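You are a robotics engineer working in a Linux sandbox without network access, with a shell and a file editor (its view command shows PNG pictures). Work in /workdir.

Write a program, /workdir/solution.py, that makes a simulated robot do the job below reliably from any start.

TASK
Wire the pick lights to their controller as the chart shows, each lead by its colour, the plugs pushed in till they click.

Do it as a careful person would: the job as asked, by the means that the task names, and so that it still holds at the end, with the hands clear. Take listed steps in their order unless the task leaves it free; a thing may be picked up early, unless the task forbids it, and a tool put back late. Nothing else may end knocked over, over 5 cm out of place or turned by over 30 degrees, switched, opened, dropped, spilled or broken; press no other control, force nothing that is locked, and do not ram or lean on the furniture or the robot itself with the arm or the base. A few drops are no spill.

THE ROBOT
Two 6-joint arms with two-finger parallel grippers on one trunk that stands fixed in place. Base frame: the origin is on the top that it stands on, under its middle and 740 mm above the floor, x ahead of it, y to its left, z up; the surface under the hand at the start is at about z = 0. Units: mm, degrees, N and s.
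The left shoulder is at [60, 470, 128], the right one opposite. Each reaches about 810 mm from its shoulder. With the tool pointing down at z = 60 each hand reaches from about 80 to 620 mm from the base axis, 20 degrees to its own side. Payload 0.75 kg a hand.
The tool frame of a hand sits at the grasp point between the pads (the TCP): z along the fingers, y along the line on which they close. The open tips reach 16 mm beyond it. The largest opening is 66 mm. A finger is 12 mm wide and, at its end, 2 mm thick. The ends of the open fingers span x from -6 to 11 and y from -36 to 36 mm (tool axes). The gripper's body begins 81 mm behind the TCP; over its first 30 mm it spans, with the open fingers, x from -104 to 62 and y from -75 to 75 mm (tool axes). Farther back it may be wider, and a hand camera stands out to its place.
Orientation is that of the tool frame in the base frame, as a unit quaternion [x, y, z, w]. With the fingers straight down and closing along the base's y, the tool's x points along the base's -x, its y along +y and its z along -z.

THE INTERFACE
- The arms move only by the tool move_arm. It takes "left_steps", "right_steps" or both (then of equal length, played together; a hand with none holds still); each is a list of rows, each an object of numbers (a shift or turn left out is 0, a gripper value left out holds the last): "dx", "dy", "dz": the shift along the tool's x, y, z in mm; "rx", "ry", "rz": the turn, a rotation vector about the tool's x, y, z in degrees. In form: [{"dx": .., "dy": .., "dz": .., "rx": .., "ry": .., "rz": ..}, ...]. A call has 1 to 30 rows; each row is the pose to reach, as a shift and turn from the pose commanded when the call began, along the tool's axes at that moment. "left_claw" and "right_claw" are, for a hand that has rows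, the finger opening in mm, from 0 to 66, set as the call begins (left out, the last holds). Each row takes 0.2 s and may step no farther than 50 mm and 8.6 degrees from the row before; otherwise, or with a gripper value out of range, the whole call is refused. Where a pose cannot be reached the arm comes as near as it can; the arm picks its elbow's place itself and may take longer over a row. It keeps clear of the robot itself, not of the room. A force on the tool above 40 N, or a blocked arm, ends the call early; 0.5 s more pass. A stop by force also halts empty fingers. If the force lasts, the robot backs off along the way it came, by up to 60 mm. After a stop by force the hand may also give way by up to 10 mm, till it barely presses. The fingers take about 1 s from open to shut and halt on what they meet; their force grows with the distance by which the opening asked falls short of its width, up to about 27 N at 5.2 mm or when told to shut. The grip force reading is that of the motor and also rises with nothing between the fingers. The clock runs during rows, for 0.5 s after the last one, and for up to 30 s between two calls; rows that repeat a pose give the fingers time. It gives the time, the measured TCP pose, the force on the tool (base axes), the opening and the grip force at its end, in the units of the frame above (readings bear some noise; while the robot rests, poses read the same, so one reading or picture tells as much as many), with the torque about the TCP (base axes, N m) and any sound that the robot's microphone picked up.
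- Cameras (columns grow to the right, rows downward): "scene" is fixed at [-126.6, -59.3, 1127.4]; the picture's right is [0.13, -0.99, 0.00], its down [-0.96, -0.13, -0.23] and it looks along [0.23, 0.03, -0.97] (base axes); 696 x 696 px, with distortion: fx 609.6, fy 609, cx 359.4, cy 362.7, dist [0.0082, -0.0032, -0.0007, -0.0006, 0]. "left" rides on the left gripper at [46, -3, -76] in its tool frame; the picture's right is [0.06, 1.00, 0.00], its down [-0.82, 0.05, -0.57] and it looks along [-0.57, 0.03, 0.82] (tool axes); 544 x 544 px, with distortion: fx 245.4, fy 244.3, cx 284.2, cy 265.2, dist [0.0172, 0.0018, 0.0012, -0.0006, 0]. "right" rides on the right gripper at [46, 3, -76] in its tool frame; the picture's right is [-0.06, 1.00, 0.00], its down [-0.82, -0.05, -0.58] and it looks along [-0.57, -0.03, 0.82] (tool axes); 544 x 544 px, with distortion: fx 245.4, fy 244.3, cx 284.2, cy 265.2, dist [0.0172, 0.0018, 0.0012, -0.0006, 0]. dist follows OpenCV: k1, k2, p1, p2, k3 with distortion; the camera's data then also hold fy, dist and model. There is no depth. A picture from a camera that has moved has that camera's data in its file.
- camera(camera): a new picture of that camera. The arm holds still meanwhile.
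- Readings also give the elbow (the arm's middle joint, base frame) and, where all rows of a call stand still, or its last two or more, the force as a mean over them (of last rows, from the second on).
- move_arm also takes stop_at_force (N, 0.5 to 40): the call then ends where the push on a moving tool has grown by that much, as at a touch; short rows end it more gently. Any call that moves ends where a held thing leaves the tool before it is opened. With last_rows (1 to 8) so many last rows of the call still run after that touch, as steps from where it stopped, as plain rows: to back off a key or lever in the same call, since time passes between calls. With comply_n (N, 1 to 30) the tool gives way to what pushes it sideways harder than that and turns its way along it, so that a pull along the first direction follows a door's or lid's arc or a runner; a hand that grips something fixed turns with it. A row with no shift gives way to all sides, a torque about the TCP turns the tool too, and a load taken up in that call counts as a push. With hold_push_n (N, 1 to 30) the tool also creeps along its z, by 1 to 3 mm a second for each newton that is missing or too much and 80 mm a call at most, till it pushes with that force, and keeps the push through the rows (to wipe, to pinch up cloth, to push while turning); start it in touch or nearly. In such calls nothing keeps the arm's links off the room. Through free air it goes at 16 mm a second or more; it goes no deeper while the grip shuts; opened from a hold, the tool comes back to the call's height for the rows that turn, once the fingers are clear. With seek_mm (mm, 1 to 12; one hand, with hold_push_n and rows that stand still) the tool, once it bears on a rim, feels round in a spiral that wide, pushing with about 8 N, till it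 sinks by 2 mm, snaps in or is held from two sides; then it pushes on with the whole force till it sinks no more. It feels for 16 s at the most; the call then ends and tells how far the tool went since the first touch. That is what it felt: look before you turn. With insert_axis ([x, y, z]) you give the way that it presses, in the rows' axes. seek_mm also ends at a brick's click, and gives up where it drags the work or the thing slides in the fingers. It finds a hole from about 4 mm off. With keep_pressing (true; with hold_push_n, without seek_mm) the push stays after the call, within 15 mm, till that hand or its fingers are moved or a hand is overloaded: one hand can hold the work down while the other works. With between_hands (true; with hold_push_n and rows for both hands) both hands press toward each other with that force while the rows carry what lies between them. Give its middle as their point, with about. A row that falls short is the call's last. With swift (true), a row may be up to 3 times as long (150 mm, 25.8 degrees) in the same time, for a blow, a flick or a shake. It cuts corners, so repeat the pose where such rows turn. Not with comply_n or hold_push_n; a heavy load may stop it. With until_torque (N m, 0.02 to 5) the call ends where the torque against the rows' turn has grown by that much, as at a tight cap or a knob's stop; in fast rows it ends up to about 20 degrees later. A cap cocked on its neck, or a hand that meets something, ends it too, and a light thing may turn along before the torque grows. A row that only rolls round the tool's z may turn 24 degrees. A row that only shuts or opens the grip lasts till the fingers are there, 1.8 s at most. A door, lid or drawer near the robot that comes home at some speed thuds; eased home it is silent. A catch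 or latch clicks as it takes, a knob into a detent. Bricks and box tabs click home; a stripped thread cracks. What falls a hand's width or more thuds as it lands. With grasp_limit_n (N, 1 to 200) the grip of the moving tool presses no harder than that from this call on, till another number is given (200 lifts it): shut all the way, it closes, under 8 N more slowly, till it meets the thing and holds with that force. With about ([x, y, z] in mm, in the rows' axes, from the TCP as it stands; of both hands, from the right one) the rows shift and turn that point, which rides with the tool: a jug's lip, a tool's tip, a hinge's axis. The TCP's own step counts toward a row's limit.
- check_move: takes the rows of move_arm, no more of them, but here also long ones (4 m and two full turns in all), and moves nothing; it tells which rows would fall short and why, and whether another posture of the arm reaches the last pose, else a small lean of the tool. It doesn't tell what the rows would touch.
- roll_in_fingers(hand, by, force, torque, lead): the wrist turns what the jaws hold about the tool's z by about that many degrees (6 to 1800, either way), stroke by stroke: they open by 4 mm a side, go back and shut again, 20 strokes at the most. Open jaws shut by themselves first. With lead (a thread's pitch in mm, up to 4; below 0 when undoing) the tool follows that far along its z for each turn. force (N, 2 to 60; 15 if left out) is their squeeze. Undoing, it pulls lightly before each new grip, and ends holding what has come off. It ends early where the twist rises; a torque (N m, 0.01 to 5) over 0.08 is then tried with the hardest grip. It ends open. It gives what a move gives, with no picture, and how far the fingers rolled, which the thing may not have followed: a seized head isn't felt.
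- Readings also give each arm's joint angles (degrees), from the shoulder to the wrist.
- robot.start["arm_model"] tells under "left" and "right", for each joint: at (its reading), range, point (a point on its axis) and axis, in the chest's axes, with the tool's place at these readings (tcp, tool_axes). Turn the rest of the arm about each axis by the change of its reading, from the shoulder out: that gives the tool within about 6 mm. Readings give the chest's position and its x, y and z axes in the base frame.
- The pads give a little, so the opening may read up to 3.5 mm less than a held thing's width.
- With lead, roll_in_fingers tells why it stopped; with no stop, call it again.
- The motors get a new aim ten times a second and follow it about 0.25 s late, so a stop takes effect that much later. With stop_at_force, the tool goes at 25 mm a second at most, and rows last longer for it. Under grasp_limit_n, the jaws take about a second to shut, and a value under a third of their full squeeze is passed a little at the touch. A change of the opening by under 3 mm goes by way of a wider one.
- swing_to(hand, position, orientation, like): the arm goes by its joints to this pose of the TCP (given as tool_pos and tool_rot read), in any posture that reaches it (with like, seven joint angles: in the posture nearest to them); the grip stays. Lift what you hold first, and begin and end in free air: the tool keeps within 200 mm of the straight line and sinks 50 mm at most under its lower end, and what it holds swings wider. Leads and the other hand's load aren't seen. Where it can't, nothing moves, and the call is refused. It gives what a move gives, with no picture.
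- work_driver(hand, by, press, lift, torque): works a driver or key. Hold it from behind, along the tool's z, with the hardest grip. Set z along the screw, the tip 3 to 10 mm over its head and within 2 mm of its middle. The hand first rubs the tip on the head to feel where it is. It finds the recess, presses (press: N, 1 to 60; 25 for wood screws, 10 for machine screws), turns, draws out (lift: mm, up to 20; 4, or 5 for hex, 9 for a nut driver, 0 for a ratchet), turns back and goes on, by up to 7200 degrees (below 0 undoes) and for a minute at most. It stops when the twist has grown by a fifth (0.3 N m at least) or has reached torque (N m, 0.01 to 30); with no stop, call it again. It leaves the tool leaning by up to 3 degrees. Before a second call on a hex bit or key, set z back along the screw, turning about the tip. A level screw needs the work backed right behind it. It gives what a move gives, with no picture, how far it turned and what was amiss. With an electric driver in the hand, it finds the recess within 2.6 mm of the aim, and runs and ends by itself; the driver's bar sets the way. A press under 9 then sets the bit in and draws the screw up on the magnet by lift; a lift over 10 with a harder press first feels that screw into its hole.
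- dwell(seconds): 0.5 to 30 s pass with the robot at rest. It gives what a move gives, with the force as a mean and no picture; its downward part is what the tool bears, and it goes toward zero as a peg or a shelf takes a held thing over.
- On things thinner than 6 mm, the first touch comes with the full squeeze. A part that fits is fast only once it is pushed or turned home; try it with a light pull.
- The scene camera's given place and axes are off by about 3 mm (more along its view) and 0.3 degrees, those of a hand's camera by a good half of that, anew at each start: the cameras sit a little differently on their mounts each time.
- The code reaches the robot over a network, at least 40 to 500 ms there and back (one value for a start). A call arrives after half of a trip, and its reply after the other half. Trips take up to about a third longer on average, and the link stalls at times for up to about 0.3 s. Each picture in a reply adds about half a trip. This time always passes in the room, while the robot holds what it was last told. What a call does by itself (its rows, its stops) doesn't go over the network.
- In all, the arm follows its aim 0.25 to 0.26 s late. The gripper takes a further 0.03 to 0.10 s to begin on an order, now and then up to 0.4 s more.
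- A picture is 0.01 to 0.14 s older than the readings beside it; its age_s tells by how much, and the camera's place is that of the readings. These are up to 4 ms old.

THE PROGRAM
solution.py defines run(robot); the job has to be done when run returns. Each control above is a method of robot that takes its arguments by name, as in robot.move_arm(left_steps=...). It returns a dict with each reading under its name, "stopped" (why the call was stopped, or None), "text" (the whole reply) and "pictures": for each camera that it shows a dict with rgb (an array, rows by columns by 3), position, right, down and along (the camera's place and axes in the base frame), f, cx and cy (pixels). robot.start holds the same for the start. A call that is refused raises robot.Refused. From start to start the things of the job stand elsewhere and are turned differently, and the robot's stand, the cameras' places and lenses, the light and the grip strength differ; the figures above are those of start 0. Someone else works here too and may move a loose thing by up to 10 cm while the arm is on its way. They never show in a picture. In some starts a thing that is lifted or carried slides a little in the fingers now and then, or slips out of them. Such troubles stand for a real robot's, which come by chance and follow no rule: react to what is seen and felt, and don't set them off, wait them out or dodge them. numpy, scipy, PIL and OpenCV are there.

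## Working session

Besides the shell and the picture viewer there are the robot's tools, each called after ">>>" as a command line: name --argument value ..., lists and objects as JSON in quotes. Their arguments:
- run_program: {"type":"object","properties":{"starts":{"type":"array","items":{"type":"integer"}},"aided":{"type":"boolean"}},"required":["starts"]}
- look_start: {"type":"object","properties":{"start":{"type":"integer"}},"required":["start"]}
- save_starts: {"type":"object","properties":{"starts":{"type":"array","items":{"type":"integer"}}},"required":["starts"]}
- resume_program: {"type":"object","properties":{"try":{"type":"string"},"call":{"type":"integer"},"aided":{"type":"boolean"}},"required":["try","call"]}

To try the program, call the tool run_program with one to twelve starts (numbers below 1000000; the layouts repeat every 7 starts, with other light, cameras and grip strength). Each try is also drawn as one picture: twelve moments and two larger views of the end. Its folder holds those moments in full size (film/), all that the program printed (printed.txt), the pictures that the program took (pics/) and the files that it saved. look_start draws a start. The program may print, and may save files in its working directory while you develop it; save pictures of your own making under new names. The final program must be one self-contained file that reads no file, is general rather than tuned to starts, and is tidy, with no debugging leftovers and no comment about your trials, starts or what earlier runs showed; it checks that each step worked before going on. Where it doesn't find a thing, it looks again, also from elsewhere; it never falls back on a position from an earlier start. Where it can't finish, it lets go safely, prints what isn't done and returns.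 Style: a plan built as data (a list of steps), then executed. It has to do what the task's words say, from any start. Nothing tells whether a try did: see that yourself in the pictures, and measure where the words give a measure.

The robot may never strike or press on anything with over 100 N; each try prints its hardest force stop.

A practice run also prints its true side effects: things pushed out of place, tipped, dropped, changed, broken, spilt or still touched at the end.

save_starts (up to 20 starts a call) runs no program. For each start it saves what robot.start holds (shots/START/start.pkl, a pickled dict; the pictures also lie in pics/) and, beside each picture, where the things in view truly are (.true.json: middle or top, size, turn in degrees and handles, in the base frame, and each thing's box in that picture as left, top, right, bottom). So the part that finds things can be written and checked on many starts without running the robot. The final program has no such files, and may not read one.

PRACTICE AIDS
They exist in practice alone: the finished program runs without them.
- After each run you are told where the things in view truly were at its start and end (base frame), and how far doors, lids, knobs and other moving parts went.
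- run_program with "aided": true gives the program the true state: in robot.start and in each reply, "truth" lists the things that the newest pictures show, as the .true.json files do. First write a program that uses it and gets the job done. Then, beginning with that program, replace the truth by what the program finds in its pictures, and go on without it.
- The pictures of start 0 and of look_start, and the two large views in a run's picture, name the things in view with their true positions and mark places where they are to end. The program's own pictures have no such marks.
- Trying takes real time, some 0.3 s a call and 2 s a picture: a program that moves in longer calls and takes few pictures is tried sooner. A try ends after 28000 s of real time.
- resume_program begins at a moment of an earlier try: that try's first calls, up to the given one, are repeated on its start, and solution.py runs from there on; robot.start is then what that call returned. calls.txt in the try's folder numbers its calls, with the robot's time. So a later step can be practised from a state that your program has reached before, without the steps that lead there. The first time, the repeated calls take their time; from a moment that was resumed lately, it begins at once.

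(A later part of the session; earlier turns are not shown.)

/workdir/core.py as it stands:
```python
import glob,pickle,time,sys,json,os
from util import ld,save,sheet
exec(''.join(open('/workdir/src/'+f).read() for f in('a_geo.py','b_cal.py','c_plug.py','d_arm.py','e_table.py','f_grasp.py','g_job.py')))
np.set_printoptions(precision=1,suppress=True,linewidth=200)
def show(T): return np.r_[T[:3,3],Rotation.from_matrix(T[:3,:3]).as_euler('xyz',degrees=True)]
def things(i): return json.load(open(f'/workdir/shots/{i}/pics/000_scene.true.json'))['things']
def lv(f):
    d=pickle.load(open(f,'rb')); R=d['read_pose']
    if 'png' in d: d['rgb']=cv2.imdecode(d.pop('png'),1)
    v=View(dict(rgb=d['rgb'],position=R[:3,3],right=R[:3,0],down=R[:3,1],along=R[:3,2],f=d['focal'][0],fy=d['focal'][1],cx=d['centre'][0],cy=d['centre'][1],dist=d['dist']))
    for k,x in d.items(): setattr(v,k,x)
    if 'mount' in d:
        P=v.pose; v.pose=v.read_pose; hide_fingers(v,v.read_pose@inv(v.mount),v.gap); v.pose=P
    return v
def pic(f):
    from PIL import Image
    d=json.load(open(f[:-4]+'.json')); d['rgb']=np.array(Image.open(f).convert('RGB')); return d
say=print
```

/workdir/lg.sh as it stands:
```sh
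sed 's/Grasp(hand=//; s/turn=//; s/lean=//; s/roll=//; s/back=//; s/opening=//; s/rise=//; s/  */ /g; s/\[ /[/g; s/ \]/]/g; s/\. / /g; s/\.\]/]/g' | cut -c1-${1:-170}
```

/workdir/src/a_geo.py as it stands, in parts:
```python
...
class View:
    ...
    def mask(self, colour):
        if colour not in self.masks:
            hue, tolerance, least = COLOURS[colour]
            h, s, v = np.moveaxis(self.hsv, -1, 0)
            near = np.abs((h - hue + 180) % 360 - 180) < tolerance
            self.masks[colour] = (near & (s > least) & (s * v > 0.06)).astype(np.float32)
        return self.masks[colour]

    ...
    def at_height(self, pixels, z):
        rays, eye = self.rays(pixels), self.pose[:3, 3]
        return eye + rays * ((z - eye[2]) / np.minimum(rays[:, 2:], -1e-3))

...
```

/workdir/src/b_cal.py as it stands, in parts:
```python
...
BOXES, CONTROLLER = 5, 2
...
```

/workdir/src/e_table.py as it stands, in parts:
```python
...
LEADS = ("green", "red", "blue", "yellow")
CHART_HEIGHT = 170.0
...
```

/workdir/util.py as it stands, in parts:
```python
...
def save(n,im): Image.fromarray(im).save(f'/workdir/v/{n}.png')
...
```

>>> run_program --starts '[122,12,13,1041,1064,1083,1066,1048,1007,1052,1026,1051]'

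```text
start 122: the program ran to its end; ended at 456 s after 324 calls; force stops 0; side effects: none; picture: runs/026_start122/film.png
truly, at the start (base frame, mm): red lead middle [78.0, -148.0, 3.0]; red plug middle [146.0, -72.0, 7.0], turned -67.0 degrees; red plug middle [180.0, -155.0, 7.0], turned -67.0 degrees; green lead middle [107.0, 125.0, 6.0]; green plug middle [207.0, 106.0, 7.0], turned -129.0 degrees; green plug middle [150.0, 36.0, 7.0], turned -129.0 degrees; blue lead middle [-3.0, 117.0, 3.0]; blue plug middle [75.0, 184.0, 7.0], turned -76.0 degrees; blue plug middle [97.0, 96.0, 7.0], turned -76.0 degrees; yellow lead middle [14.0, -294.0, 3.0]; yellow plug middle [77.0, -220.0, 7.0], turned -68.0 degrees; yellow plug middle [116.0, -287.0, 7.0], turned -60.0 degrees; wiring chart middle [459.0, -146.0, 131.0], turned -99.0 degrees; clip box middle [180.0, 600.0, 9.0], turned -95.0 degrees; soap box middle [50.0, 600.0, 9.0], turned -86.0 degrees
truly, at the end (base frame, mm): red lead middle [135.0, 54.0, 17.0]; red plug middle [222.0, 114.0, 34.0], turned -90.0 degrees; red plug middle [222.0, -4.0, 33.0], turned -90.0 degrees; green lead middle [135.0, 215.0, 18.0]; green plug middle [222.0, 274.0, 33.0], turned -90.0 degrees; green plug middle [222.0, 166.0, 33.0], turned -90.0 degrees; blue lead middle [135.0, -114.0, 17.0]; blue plug middle [222.0, -56.0, 34.0], turned -90.0 degrees; blue plug middle [222.0, -174.0, 34.0], turned -91.0 degrees; yellow lead middle [133.0, -281.0, 17.0]; yellow plug middle [222.0, -226.0, 33.0], turned -90.0 degrees; yellow plug middle [222.0, -334.0, 33.0], turned -90.0 degrees; clip box middle [180.0, 600.0, 9.0], turned -95.0 degrees; soap box middle [50.0, 600.0, 9.0], turned -86.0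 degrees; wiring chart middle [459.0, -146.0, 131.0], turned -99.0 degrees; teal mailer right inner wall middle [88.0, 706.0, 2.0], turned to 0.0 degrees (shut 90.0, open 0.0)
truly, parts that move: teal mailer right inner wall turns from 90 (shut) to 0 (open) degrees: 0 at the start, 0 to 0 on the way, 0 at the end
All four leads are wired as the chart shows, and every plug has latched.
picks 11 touches 9 shoves 0 troubles 0 pulls 0 views 98

start 12: the program ran to its end; ended at 630 s after 381 calls; force stops 0; side effects: none; picture: runs/026_start12/film.png
truly, at the start (base frame, mm): red lead middle [79.0, -116.0, 3.0]; red plug middle [181.0, -124.0, 7.0], turned -121.0 degrees; red plug middle [135.0, -201.0, 7.0], turned -121.0 degrees; green lead middle [35.0, 101.0, 3.0]; green plug middle [141.0, 107.0, 7.0], turned -118.0 degrees; green plug middle [99.0, 27.0, 7.0], turned -118.0 degrees; blue lead middle [-28.0, 185.0, 3.0]; blue plug middle [60.0, 237.0, 7.0], turned -85.0 degrees; blue plug middle [67.0, 147.0, 7.0], turned -85.0 degrees; yellow lead middle [7.0, -302.0, 3.0]; yellow plug middle [97.0, -253.0, 7.0], turned -88.0 degrees; yellow plug middle [101.0, -343.0, 7.0], turned -88.0 degrees; wiring chart middle [438.0, -130.0, 131.0], turned -77.0 degrees; clip box middle [180.0, 600.0, 9.0], turned -95.0 degrees; soap box middle [50.0, 600.0, 9.0], turned -86.0 degrees
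truly, at the end (base frame, mm): red lead middle [134.0, 55.0, 22.0]; red plug middle [223.0, 114.0, 34.0], turned -90.0 degrees; red plug middle [222.0, -4.0, 34.0], turned -90.0 degrees; green lead middle [134.0, 211.0, 18.0]; green plug middle [221.0, 274.0, 34.0], turned -89.0 degrees; green plug middle [222.0, 166.0, 34.0], turned -90.0 degrees; blue lead middle [135.0, -116.0, 18.0]; blue plug middle [222.0, -56.0, 33.0], turned -90.0 degrees; blue plug middle [222.0, -174.0, 34.0], turned -90.0 degrees; yellow lead middle [133.0, -280.0, 17.0]; yellow plug middle [222.0, -226.0, 33.0], turned -90.0 degrees; yellow plug middle [222.0, -334.0, 34.0], turned -90.0 degrees; clip box middle [180.0, 600.0, 9.0], turned -95.0 degrees; soap box middle [50.0, 600.0, 9.0], turned -86.0 degrees; wiring chart middle [438.0, -130.0, 131.0], turned -77.0 degrees; teal mailer right inner wall middle [88.0, 706.0, 2.0], turned to 0.0 degrees (shut 90.0, open 0.0)
truly, parts that move: teal mailer right inner wall turns from 90 (shut) to 0 (open) degrees: 0 at the start, 0 to 0 on the way, 0 at the end
All four leads are wired as the chart shows, and every plug has latched.
picks 12 touches 12 shoves 0 troubles 0 pulls 1 views 110

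start 13: the program ran to its end; ended at 557 s after 334 calls; force stops 0; side effects: none; picture: runs/026_start13/film.png
truly, at the start (base frame, mm): red lead middle [31.0, -179.0, 3.0]; red plug middle [94.0, -98.0, 7.0], turned -64.0 degrees; red plug middle [133.0, -179.0, 7.0], turned -64.0 degrees; green lead middle [95.0, 37.0, 3.0]; green plug middle [193.0, 65.0, 7.0], turned -100.0 degrees; green plug middle [177.0, -23.0, 7.0], turned -100.0 degrees; blue lead middle [-41.0, 154.0, 3.0]; blue plug middle [5.0, 245.0, 7.0], turned -53.0 degrees; blue plug middle [59.0, 173.0, 7.0], turned -53.0 degrees; yellow lead middle [35.0, -293.0, 3.0]; yellow plug middle [131.0, -257.0, 7.0], turned -96.0 degrees; yellow plug middle [122.0, -347.0, 7.0], turned -96.0 degrees; clip box middle [180.0, 600.0, 9.0], turned -95.0 degrees; wiring chart middle [449.0, -29.0, 131.0], turned -102.0 degrees; teal mailer right lid wing middle [271.0, 795.0, 2.0], turned to 0.0 degrees (shut 90.0, open 0.0); soap box middle [50.0, 600.0, 9.0], turned -86.0 degrees
truly, at the end (base frame, mm): red lead middle [135.0, 55.0, 17.0]; red plug middle [222.0, 114.0, 34.0], turned -90.0 degrees; red plug middle [222.0, -4.0, 34.0], turned -90.0 degrees; green lead middle [134.0, 219.0, 17.0]; green plug middle [223.0, 274.0, 34.0], turned -90.0 degrees; green plug middle [222.0, 166.0, 33.0], turned -90.0 degrees; blue lead middle [135.0, -115.0, 18.0]; blue plug middle [222.0, -56.0, 34.0], turned -90.0 degrees; blue plug middle [222.0, -174.0, 34.0], turned -90.0 degrees; yellow lead middle [133.0, -280.0, 17.0]; yellow plug middle [222.0, -226.0, 33.0], turned -90.0 degrees; yellow plug middle [222.0, -334.0, 33.0], turned -91.0 degrees; clip box middle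 [180.0, 600.0, 9.0], turned -95.0 degrees; soap box middle [50.0, 600.0, 9.0], turned -86.0 degrees; teal mailer right inner wall middle [88.0, 706.0, 2.0], turned to 0.0 degrees (shut 90.0, open 0.0); teal mailer right wall top middle [88.0, 740.0, 2.0], turned to 0.0 degrees (shut 90.0, open 0.0)
truly, parts that move: teal mailer right lid wing turns from 90 (shut) to 0 (open) degrees: 0 at the start, 0 to 0 on the way, 0 at the end; teal mailer right inner wall turns from 90 (shut) to 0 (open) degrees: 0 at the start, 0 to 0 on the way, 0 at the end; teal mailer right wall top turns from 90 (shut) to 0 (open) degrees: 0 at the start, 0 to 0 on the way, 0 at the end
All four leads are wired as the chart shows, and every plug has latched.
picks 12 touches 8 shoves 0 troubles 0 pulls 0 views 102

start 1041: the program ran to its end; ended at 649 s after 351 calls; force stops 0; side effects: none; picture: runs/026_start1041/film.png
truly, at the start (base frame, mm): red lead middle [79.0, -116.0, 3.0]; red plug middle [181.0, -124.0, 7.0], turned -121.0 degrees; red plug middle [135.0, -201.0, 7.0], turned -121.0 degrees; green lead middle [35.0, 101.0, 3.0]; green plug middle [141.0, 107.0, 7.0], turned -118.0 degrees; green plug middle [99.0, 27.0, 7.0], turned -118.0 degrees; blue lead middle [-28.0, 185.0, 3.0]; blue plug middle [60.0, 237.0, 7.0], turned -85.0 degrees; blue plug middle [67.0, 147.0, 7.0], turned -85.0 degrees; yellow lead middle [7.0, -302.0, 3.0]; yellow plug middle [97.0, -253.0, 7.0], turned -88.0 degrees; yellow plug middle [101.0, -343.0, 7.0], turned -88.0 degrees; wiring chart middle [438.0, -130.0, 131.0], turned -77.0 degrees
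truly, at the end (base frame, mm): red lead middle [134.0, 54.0, 16.0]; red plug middle [222.0, 114.0, 33.0], turned -90.0 degrees; red plug middle [222.0, -4.0, 33.0], turned -90.0 degrees; green lead middle [134.0, 211.0, 17.0]; green plug middle [222.0, 274.0, 34.0], turned -89.0 degrees; green plug middle [222.0, 166.0, 33.0], turned -90.0 degrees; blue lead middle [135.0, -115.0, 18.0]; blue plug middle [223.0, -56.0, 34.0], turned -90.0 degrees; blue plug middle [222.0, -174.0, 34.0], turned -90.0 degrees; yellow lead middle [133.0, -279.0, 17.0]; yellow plug middle [222.0, -226.0, 33.0], turned -90.0 degrees; yellow plug middle [221.0, -334.0, 34.0], turned -90.0 degrees; wiring chart middle [438.0, -130.0, 131.0], turned -77.0 degrees
All four leads are wired as the chart shows, and every plug has latched.
picks 11 touches 12 shoves 0 troubles 0 pulls 0 views 103

start 1064: the program ran to its end; ended at 503 s after 318 calls; force stops 0; side effects: none; picture: runs/026_start1064/film.png
truly, at the start (base frame, mm): red lead middle [108.0, -5.0, 3.0]; red plug middle [208.0, -21.0, 7.0], turned -125.0 degrees; red plug middle [156.0, -95.0, 7.0], turned -125.0 degrees; green lead middle [88.0, 129.0, 3.0]; green plug middle [196.0, 131.0, 7.0], turned -125.0 degrees; green plug middle [145.0, 57.0, 7.0], turned -125.0 degrees; blue lead middle [-29.0, 234.0, 3.0]; blue plug middle [69.0, 261.0, 7.0], turned -101.0 degrees; blue plug middle [51.0, 173.0, 7.0], turned -101.0 degrees; yellow lead middle [-12.0, -167.0, 3.0]; yellow plug middle [89.0, -150.0, 7.0], turned -106.0 degrees; yellow plug middle [63.0, -236.0, 7.0], turned -106.0 degrees; clip box middle [180.0, 600.0, 9.0], turned -95.0 degrees; wiring chart middle [434.0, -16.0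, 131.0], turned -87.0 degrees; soap box middle [50.0, 600.0, 9.0], turned -86.0 degrees
truly, at the end (base frame, mm): red lead middle [135.0, 55.0, 18.0]; red plug middle [223.0, 114.0, 34.0], turned -90.0 degrees; red plug middle [222.0, -4.0, 34.0], turned -90.0 degrees; green lead middle [136.0, 204.0, 18.0]; green plug middle [222.0, 274.0, 33.0], turned -90.0 degrees; green plug middle [222.0, 166.0, 33.0], turned -90.0 degrees; blue lead middle [135.0, -117.0, 18.0]; blue plug middle [222.0, -56.0, 33.0], turned -89.0 degrees; blue plug middle [222.0, -174.0, 34.0], turned -90.0 degrees; yellow lead middle [133.0, -279.0, 17.0]; yellow plug middle [222.0, -226.0, 34.0], turned -90.0 degrees; yellow plug middle [221.0, -334.0, 33.0], turned -91.0 degrees; clip box middle [180.0, 600.0, 9.0], turned -95.0 degrees; soap box middle [50.0, 600.0, 9.0], turned -86.0 degrees; teal mailer right inner wall middle [88.0, 706.0, 2.0], turned to 0.0 degrees (shut 90.0, open 0.0); teal mailer right back ear middle [179.0, 783.0, 2.0], turned to 0.0 degrees (shut 90.0, open 0.0)
truly, parts that move: teal mailer right inner wall turns from 90 (shut) to 0 (open) degrees: 0 at the start, 0 to 0 on the way, 0 at the end; teal mailer right back ear turns from 90 (shut) to 0 (open) degrees: 0 at the start, 0 to 0 on the way, 0 at the end
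All four leads are wired as the chart shows, and every plug has latched.
picks 10 touches 9 shoves 0 troubles 0 pulls 0 views 97

start 1083: the program ran to its end; ended at 662 s after 389 calls; force stops 0; side effects: none; picture: runs/026_start1083/film.png
truly, at the start (base frame, mm): red lead middle [79.0, -116.0, 3.0]; red plug middle [181.0, -124.0, 7.0], turned -121.0 degrees; red plug middle [135.0, -201.0, 7.0], turned -121.0 degrees; green lead middle [35.0, 101.0, 3.0]; green plug middle [141.0, 107.0, 7.0], turned -118.0 degrees; green plug middle [99.0, 27.0, 7.0], turned -118.0 degrees; blue lead middle [-28.0, 185.0, 3.0]; blue plug middle [60.0, 237.0, 7.0], turned -85.0 degrees; blue plug middle [67.0, 147.0, 7.0], turned -85.0 degrees; yellow lead middle [7.0, -302.0, 3.0]; yellow plug middle [97.0, -253.0, 7.0], turned -88.0 degrees; yellow plug middle [101.0, -343.0, 7.0], turned -88.0 degrees; wiring chart middle [438.0, -130.0, 131.0], turned -77.0 degrees; clip box middle [180.0, 600.0, 9.0], turned -95.0 degrees; teal mailer right lid wing middle [271.0, 795.0, 2.0], turned to 0.0 degrees (shut 90.0, open 0.0)
truly, at the end (base frame, mm): red lead middle [135.0, 55.0, 17.0]; red plug middle [222.0, 114.0, 34.0], turned -90.0 degrees; red plug middle [222.0, -4.0, 33.0], turned -90.0 degrees; green lead middle [135.0, 212.0, 17.0]; green plug middle [223.0, 274.0, 34.0], turned -90.0 degrees; green plug middle [222.0, 166.0, 33.0], turned -90.0 degrees; blue lead middle [135.0, -116.0, 17.0]; blue plug middle [222.0, -56.0, 34.0], turned -90.0 degrees; blue plug middle [222.0, -174.0, 34.0], turned -90.0 degrees; yellow lead middle [134.0, -279.0, 17.0]; yellow plug middle [222.0, -226.0, 33.0], turned -90.0 degrees; yellow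 plug middle [222.0, -334.0, 33.0], turned -90.0 degrees; clip box middle [180.0, 600.0, 9.0], turned -95.0 degrees; soap box middle [50.0, 600.0, 9.0], turned -86.0 degrees; wiring chart middle [438.0, -130.0, 131.0], turned -77.0 degrees; teal mailer right inner wall middle [88.0, 706.0, 2.0], turned to 0.0 degrees (shut 90.0, open 0.0)
truly, parts that move: teal mailer right lid wing turns from 90 (shut) to 0 (open) degrees: 0 at the start, 0 to 0 on the way, 0 at the end; teal mailer right inner wall turns from 90 (shut) to 0 (open) degrees: 0 at the start, 0 to 0 on the way, 0 at the end
All four leads are wired as the chart shows, and every plug has latched.
picks 13 touches 8 shoves 0 troubles 0 pulls 0 views 123

start 1066: the program ran to its end; ended at 530 s after 362 calls; force stops 0; side effects: none; picture: runs/026_start1066/film.png
truly, at the start (base frame, mm): red lead middle [35.0, -101.0, 3.0]; red plug middle [113.0, -36.0, 7.0], turned -77.0 degrees; red plug middle [134.0, -124.0, 7.0], turned -77.0 degrees; green lead middle [96.0, 133.0, 3.0]; green plug middle [197.0, 148.0, 7.0], turned -108.0 degrees; green plug middle [170.0, 62.0, 7.0], turned -108.0 degrees; blue lead middle [84.0, 243.0, 3.0]; blue plug middle [176.0, 286.0, 7.0], turned -91.0 degrees; blue plug middle [175.0, 196.0, 7.0], turned -91.0 degrees; yellow lead middle [40.0, -272.0, 3.0]; yellow plug middle [133.0, -231.0, 7.0], turned -93.0 degrees; yellow plug middle [129.0, -321.0, 7.0], turned -93.0 degrees; wiring chart middle [483.0, -22.0, 131.0], turned -96.0 degrees
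truly, at the end (base frame, mm): red lead middle [135.0, 55.0, 18.0]; red plug middle [223.0, 114.0, 34.0], turned -90.0 degrees; red plug middle [222.0, -4.0, 34.0], turned -90.0 degrees; green lead middle [134.0, 219.0, 18.0]; green plug middle [222.0, 274.0, 34.0], turned -90.0 degrees; green plug middle [222.0, 166.0, 34.0], turned -90.0 degrees; blue lead middle [135.0, -112.0, 17.0]; blue plug middle [222.0, -56.0, 34.0], turned -90.0 degrees; blue plug middle [221.0, -174.0, 34.0], turned -90.0 degrees; yellow lead middle [134.0, -280.0, 18.0]; yellow plug middle [222.0, -226.0, 34.0], turned -90.0 degrees; yellow plug middle [222.0, -334.0, 34.0], turned -90.0 degrees; clip box middle [180.0, 600.0, 9.0], turned -95.0 degrees; soap box middle [50.0, 600.0, 9.0], turned -86.0 degrees; teal mailer right inner wall middle [88.0, 706.0, 2.0], turned to 0.0 degrees (shut 90.0, open 0.0)
truly, parts that move: teal mailer right inner wall turns from 90 (shut) to 0 (open) degrees: 0 at the start, 0 to 0 on the way, 0 at the end
All four leads are wired as the chart shows, and every plug has latched.
picks 12 touches 12 shoves 0 troubles 0 pulls 0 views 106

start 1048: the program ran to its end; ended at 530 s after 341 calls; force stops 0; side effects: none; picture: runs/026_start1048/film.png
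truly, at the start (base frame, mm): red lead middle [79.0, -116.0, 3.0]; red plug middle [181.0, -124.0, 7.0], turned -121.0 degrees; red plug middle [135.0, -201.0, 7.0], turned -121.0 degrees; green lead middle [35.0, 101.0, 3.0]; green plug middle [141.0, 107.0, 7.0], turned -118.0 degrees; green plug middle [99.0, 27.0, 7.0], turned -118.0 degrees; blue lead middle [-28.0, 185.0, 3.0]; blue plug middle [60.0, 237.0, 7.0], turned -85.0 degrees; blue plug middle [67.0, 147.0, 7.0], turned -85.0 degrees; yellow lead middle [7.0, -302.0, 3.0]; yellow plug middle [97.0, -253.0, 7.0], turned -88.0 degrees; yellow plug middle [101.0, -343.0, 7.0], turned -88.0 degrees; wiring chart middle [438.0, -130.0, 131.0], turned -77.0 degrees; clip box middle [180.0, 600.0, 9.0], turned -95.0 degrees; teal mailer right lid wing middle [271.0, 795.0, 2.0], turned to 0.0 degrees (shut 90.0, open 0.0)
truly, at the end (base frame, mm): red lead middle [135.0, 55.0, 17.0]; red plug middle [222.0, 114.0, 34.0], turned -90.0 degrees; red plug middle [222.0, -4.0, 33.0], turned -90.0 degrees; green lead middle [135.0, 211.0, 17.0]; green plug middle [222.0, 274.0, 33.0], turned -90.0 degrees; green plug middle [222.0, 166.0, 34.0], turned -90.0 degrees; blue lead middle [135.0, -114.0, 18.0]; blue plug middle [222.0, -56.0, 34.0], turned -90.0 degrees; blue plug middle [222.0, -174.0, 33.0], turned -90.0 degrees; yellow lead middle [134.0, -280.0, 18.0]; yellow plug middle [222.0, -226.0, 33.0], turned -90.0 degrees; yellow plug middle [222.0, -334.0, 34.0], turned -90.0 degrees; clip box middle [180.0, 600.0, 9.0], turned -95.0 degrees; wiring chart middle [438.0, -130.0, 131.0], turned -77.0 degrees; teal mailer right inner wall middle [88.0, 706.0, 2.0], turned to 0.0 degrees (shut 90.0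, open 0.0); teal mailer right wall top middle [88.0, 740.0, 2.0], turned to 0.0 degrees (shut 90.0, open 0.0)
truly, parts that move: teal mailer right lid wing turns from 90 (shut) to 0 (open) degrees: 0 at the start, 0 to 0 on the way, 0 at the end; teal mailer right inner wall turns from 90 (shut) to 0 (open) degrees: 0 at the start, 0 to 0 on the way, 0 at the end; teal mailer right wall top turns from 90 (shut) to 0 (open) degrees: 0 at the start, 0 to 0 on the way, 0 at the end
All four leads are wired as the chart shows, and every plug has latched.
picks 11 touches 9 shoves 0 troubles 0 pulls 0 views 104

start 1007: the program ran to its end; ended at 490 s after 341 calls; force stops 0; side effects: none; picture: runs/026_start1007/film.png
truly, at the start (base frame, mm): red lead middle [31.0, -179.0, 3.0]; red plug middle [94.0, -98.0, 7.0], turned -64.0 degrees; red plug middle [133.0, -179.0, 7.0], turned -64.0 degrees; green lead middle [95.0, 37.0, 3.0]; green plug middle [193.0, 65.0, 7.0], turned -100.0 degrees; green plug middle [177.0, -23.0, 7.0], turned -100.0 degrees; blue lead middle [-41.0, 154.0, 3.0]; blue plug middle [5.0, 245.0, 7.0], turned -53.0 degrees; blue plug middle [59.0, 173.0, 7.0], turned -53.0 degrees; yellow lead middle [35.0, -293.0, 3.0]; yellow plug middle [131.0, -257.0, 7.0], turned -96.0 degrees; yellow plug middle [122.0, -347.0, 7.0], turned -96.0 degrees; wiring chart middle [449.0, -29.0, 131.0], turned -102.0 degrees; teal mailer right lid wing middle [271.0, 795.0, 2.0], turned to 0.0 degrees (shut 90.0, open 0.0); soap box middle [50.0, 600.0, 9.0], turned -86.0 degrees
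truly, at the end (base frame, mm): red lead middle [134.0, 55.0, 16.0]; red plug middle [222.0, 114.0, 33.0], turned -90.0 degrees; red plug middle [222.0, -4.0, 33.0], turned -90.0 degrees; green lead middle [134.0, 220.0, 18.0]; green plug middle [223.0, 274.0, 34.0], turned -90.0 degrees; green plug middle [222.0, 166.0, 34.0], turned -91.0 degrees; blue lead middle [135.0, -115.0, 18.0]; blue plug middle [222.0, -56.0, 34.0], turned -90.0 degrees; blue plug middle [222.0, -174.0, 34.0], turned -90.0 degrees; yellow lead middle [134.0, -280.0, 17.0]; yellow plug middle [222.0, -226.0, 33.0], turned -90.0 degrees; yellow plug middle [222.0, -334.0, 33.0], turned -90.0 degrees; clip box middle [180.0, 600.0, 9.0], turned -95.0 degrees; soap box middle [50.0, 600.0, 9.0], turned -86.0 degrees; teal mailer right inner wall middle [88.0, 706.0, 2.0], turned to 0.0 degrees (shut 90.0, open 0.0); teal mailer right wall top middle [88.0, 740.0, 2.0], turned to 0.0 degrees (shut 90.0, open 0.0)
truly, parts that move: teal mailer right lid wing turns from 90 (shut) to 0 (open) degrees: 0 at the start, 0 to 0 on the way, 0 at the end; teal mailer right inner wall turns from 90 (shut) to 0 (open) degrees: 0 at the start, 0 to 0 on the way, 0 at the end; teal mailer right wall top turns from 90 (shut) to 0 (open) degrees: 0 at the start, 0 to 0 on the way, 0 at the end; teal mailer right back ear turns from 90 (shut) to 0 (open) degrees: 0 at the start, 0 to 0 on the way, 0 at the end
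All four leads are wired as the chart shows, and every plug has latched.
picks 12 touches 9 shoves 0 troubles 0 pulls 0 views 103

start 1052: the program ran to its end; ended at 510 s after 353 calls; force stops 0; side effects: none; picture: runs/026_start1052/film.png
truly, at the start (base frame, mm): red lead middle [35.0, -101.0, 3.0]; red plug middle [113.0, -36.0, 7.0], turned -77.0 degrees; red plug middle [134.0, -124.0, 7.0], turned -77.0 degrees; green lead middle [96.0, 133.0, 3.0]; green plug middle [197.0, 148.0, 7.0], turned -108.0 degrees; green plug middle [170.0, 62.0, 7.0], turned -108.0 degrees; blue lead middle [84.0, 243.0, 3.0]; blue plug middle [176.0, 286.0, 7.0], turned -91.0 degrees; blue plug middle [175.0, 196.0, 7.0], turned -91.0 degrees; yellow lead middle [40.0, -272.0, 3.0]; yellow plug middle [133.0, -231.0, 7.0], turned -93.0 degrees; yellow plug middle [130.0, -321.0, 7.0], turned -93.0 degrees; clip box middle [180.0, 600.0, 9.0], turned -95.0 degrees; wiring chart middle [483.0, -22.0, 131.0], turned -96.0 degrees; teal mailer right inner wall middle [88.0, 706.0, 2.0], turned to 0.0 degrees (shut 90.0, open 0.0)
truly, at the end (base frame, mm): red lead middle [135.0, 53.0, 17.0]; red plug middle [223.0, 114.0, 34.0], turned -90.0 degrees; red plug middle [222.0, -4.0, 33.0], turned -90.0 degrees; green lead middle [134.0, 220.0, 17.0]; green plug middle [222.0, 274.0, 34.0], turned -90.0 degrees; green plug middle [222.0, 166.0, 33.0], turned -91.0 degrees; blue lead middle [135.0, -113.0, 17.0]; blue plug middle [222.0, -56.0, 34.0], turned -90.0 degrees; blue plug middle [222.0, -174.0, 34.0], turned -90.0 degrees; yellow lead middle [134.0, -280.0, 17.0]; yellow plug middle [222.0, -226.0, 33.0], turned -90.0 degrees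; yellow plug middle [222.0, -334.0, 33.0], turned -90.0 degrees; clip box middle [180.0, 600.0, 9.0], turned -95.0 degrees
truly, parts that move: teal mailer right inner wall turns from 90 (shut) to 0 (open) degrees: 0 at the start, 0 to 0 on the way, 0 at the end; teal mailer right back ear turns from 90 (shut) to 0 (open) degrees: 0 at the start, 0 to 0 on the way, 0 at the end; teal mailer right lid wing turns from 90 (shut) to 0 (open) degrees: 0 at the start, 0 to 0 on the way, 0 at the end
All four leads are wired as the chart shows, and every plug has latched.
picks 12 touches 11 shoves 0 troubles 0 pulls 0 views 105

start 1026: the program ran to its end; ended at 607 s after 357 calls; force stops 0; side effects: none; picture: runs/026_start1026/film.png
truly, at the start (base frame, mm): red lead middle [70.0, -100.0, 3.0]; red plug middle [141.0, -28.0, 7.0], turned -71.0 degrees; red plug middle [171.0, -113.0, 7.0], turned -71.0 degrees; green lead middle [20.0, 125.0, 3.0]; green plug middle [117.0, 156.0, 7.0], turned -99.0 degrees; green plug middle [103.0, 67.0, 7.0], turned -99.0 degrees; blue lead middle [-74.0, 190.0, 3.0]; blue plug middle [13.0, 243.0, 7.0], turned -85.0 degrees; blue plug middle [21.0, 153.0, 7.0], turned -85.0 degrees; yellow lead middle [-24.0, -237.0, 3.0]; yellow plug middle [78.0, -242.0, 7.0], turned -119.0 degrees; yellow plug middle [35.0, -321.0, 7.0], turned -119.0 degrees; clip box middle [180.0, 600.0, 9.0], turned -95.0 degrees; teal mailer right lid wing middle [271.0, 795.0, 2.0], turned to 0.0 degrees (shut 90.0, open 0.0); wiring chart middle [428.0, 67.0, 131.0], turned -91.0 degrees; soap box middle [50.0, 600.0, 9.0], turned -86.0 degrees
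truly, at the end (base frame, mm): red lead middle [135.0, 54.0, 17.0]; red plug middle [222.0, 114.0, 34.0], turned -90.0 degrees; red plug middle [222.0, -4.0, 34.0], turned -90.0 degrees; green lead middle [134.0, 220.0, 17.0]; green plug middle [223.0, 274.0, 34.0], turned -90.0 degrees; green plug middle [222.0, 166.0, 34.0], turned -90.0 degrees; blue lead middle [135.0, -116.0, 17.0]; blue plug middle [222.0, -56.0, 33.0], turned -90.0 degrees; blue plug middle [222.0, -174.0, 34.0], turned -90.0 degrees; yellow lead middle [134.0, -279.0, 17.0]; yellow plug middle [222.0, -226.0, 34.0], turned -90.0 degrees; yellow plug middle [222.0, -334.0, 33.0], turned -90.0 degrees; clip box middle [180.0, 600.0, 9.0], turned -95.0 degrees; soap box middle [50.0, 600.0, 9.0], turned -86.0 degrees; teal mailer right inner wall middle [88.0, 706.0, 2.0], turned to 0.0 degrees (shut 90.0, open 0.0); teal mailer right wall top middle [88.0, 740.0, 2.0], turned to 0.0 degrees (shut 90.0, open 0.0)
truly, parts that move: teal mailer right lid wing turns from 90 (shut) to 0 (open) degrees: 0 at the start, 0 to 0 on the way, 0 at the end; teal mailer right inner wall turns from 90 (shut) to 0 (open) degrees: 0 at the start, 0 to 0 on the way, 0 at the end; teal mailer right wall top turns from 90 (shut) to 0 (open) degrees: 0 at the start, 0 to 0 on the way, 0 at the end
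All four leads are wired as the chart shows, and every plug has latched.
picks 12 touches 8 shoves 0 troubles 0 pulls 0 views 112

start 1051: the program ran to its end; ended at 590 s after 396 calls; force stops 0; side effects: none; picture: runs/026_start1051/film.png
truly, at the start (base frame, mm): red lead middle [113.0, -224.0, 3.0]; red plug middle [207.0, -185.0, 7.0], turned -94.0 degrees; red plug middle [201.0, -275.0, 7.0], turned -94.0 degrees; green lead middle [66.0, 87.0, 3.0]; green plug middle [168.0, 97.0, 7.0], turned -111.0 degrees; green plug middle [135.0, 13.0, 7.0], turned -111.0 degrees; blue lead middle [69.0, 258.0, 3.0]; blue plug middle [170.0, 275.0, 7.0], turned -107.0 degrees; blue plug middle [143.0, 189.0, 7.0], turned -107.0 degrees; yellow lead middle [16.0, -290.0, 4.0]; yellow plug middle [113.0, -257.0, 7.0], turned -97.0 degrees; yellow plug middle [102.0, -346.0, 7.0], turned -97.0 degrees; clip box middle [180.0, 600.0, 9.0], turned -95.0 degrees; wiring chart middle [405.0, 75.0, 131.0], turned -86.0 degrees; teal mailer right lid wing middle [271.0, 795.0, 2.0], turned to 0.0 degrees (shut 90.0, open 0.0)
truly, at the end (base frame, mm): red lead middle [138.0, 42.0, 16.0]; red plug middle [222.0, 114.0, 34.0], turned -90.0 degrees; red plug middle [222.0, -4.0, 34.0], turned -90.0 degrees; green lead middle [134.0, 220.0, 17.0]; green plug middle [222.0, 274.0, 34.0], turned -90.0 degrees; green plug middle [222.0, 166.0, 34.0], turned -90.0 degrees; blue lead middle [135.0, -113.0, 18.0]; blue plug middle [222.0, -56.0, 34.0], turned -90.0 degrees; blue plug middle [223.0, -174.0, 34.0], turned -90.0 degrees; yellow lead middle [134.0, -277.0, 17.0]; yellow plug middle [222.0, -226.0, 33.0], turned -90.0 degrees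; yellow plug middle [222.0, -334.0, 33.0], turned -90.0 degrees; clip box middle [180.0, 600.0, 9.0], turned -95.0 degrees; soap box middle [50.0, 600.0, 9.0], turned -86.0 degrees; teal mailer right inner wall middle [88.0, 706.0, 2.0], turned to 0.0 degrees (shut 90.0, open 0.0); wiring chart middle [405.0, 75.0, 131.0], turned -86.0 degrees
truly, parts that move: teal mailer right lid wing turns from 90 (shut) to 0 (open) degrees: 0 at the start, 0 to 0 on the way, 0 at the end; teal mailer right inner wall turns from 90 (shut) to 0 (open) degrees: 0 at the start, 0 to 0 on the way, 0 at the end
All four leads are wired as the chart shows, and every plug has latched.
picks 15 touches 10 shoves 0 troubles 1 pulls 0 views 120
TROUBLE Trouble('the fingers did not close on the yellow plug')
```

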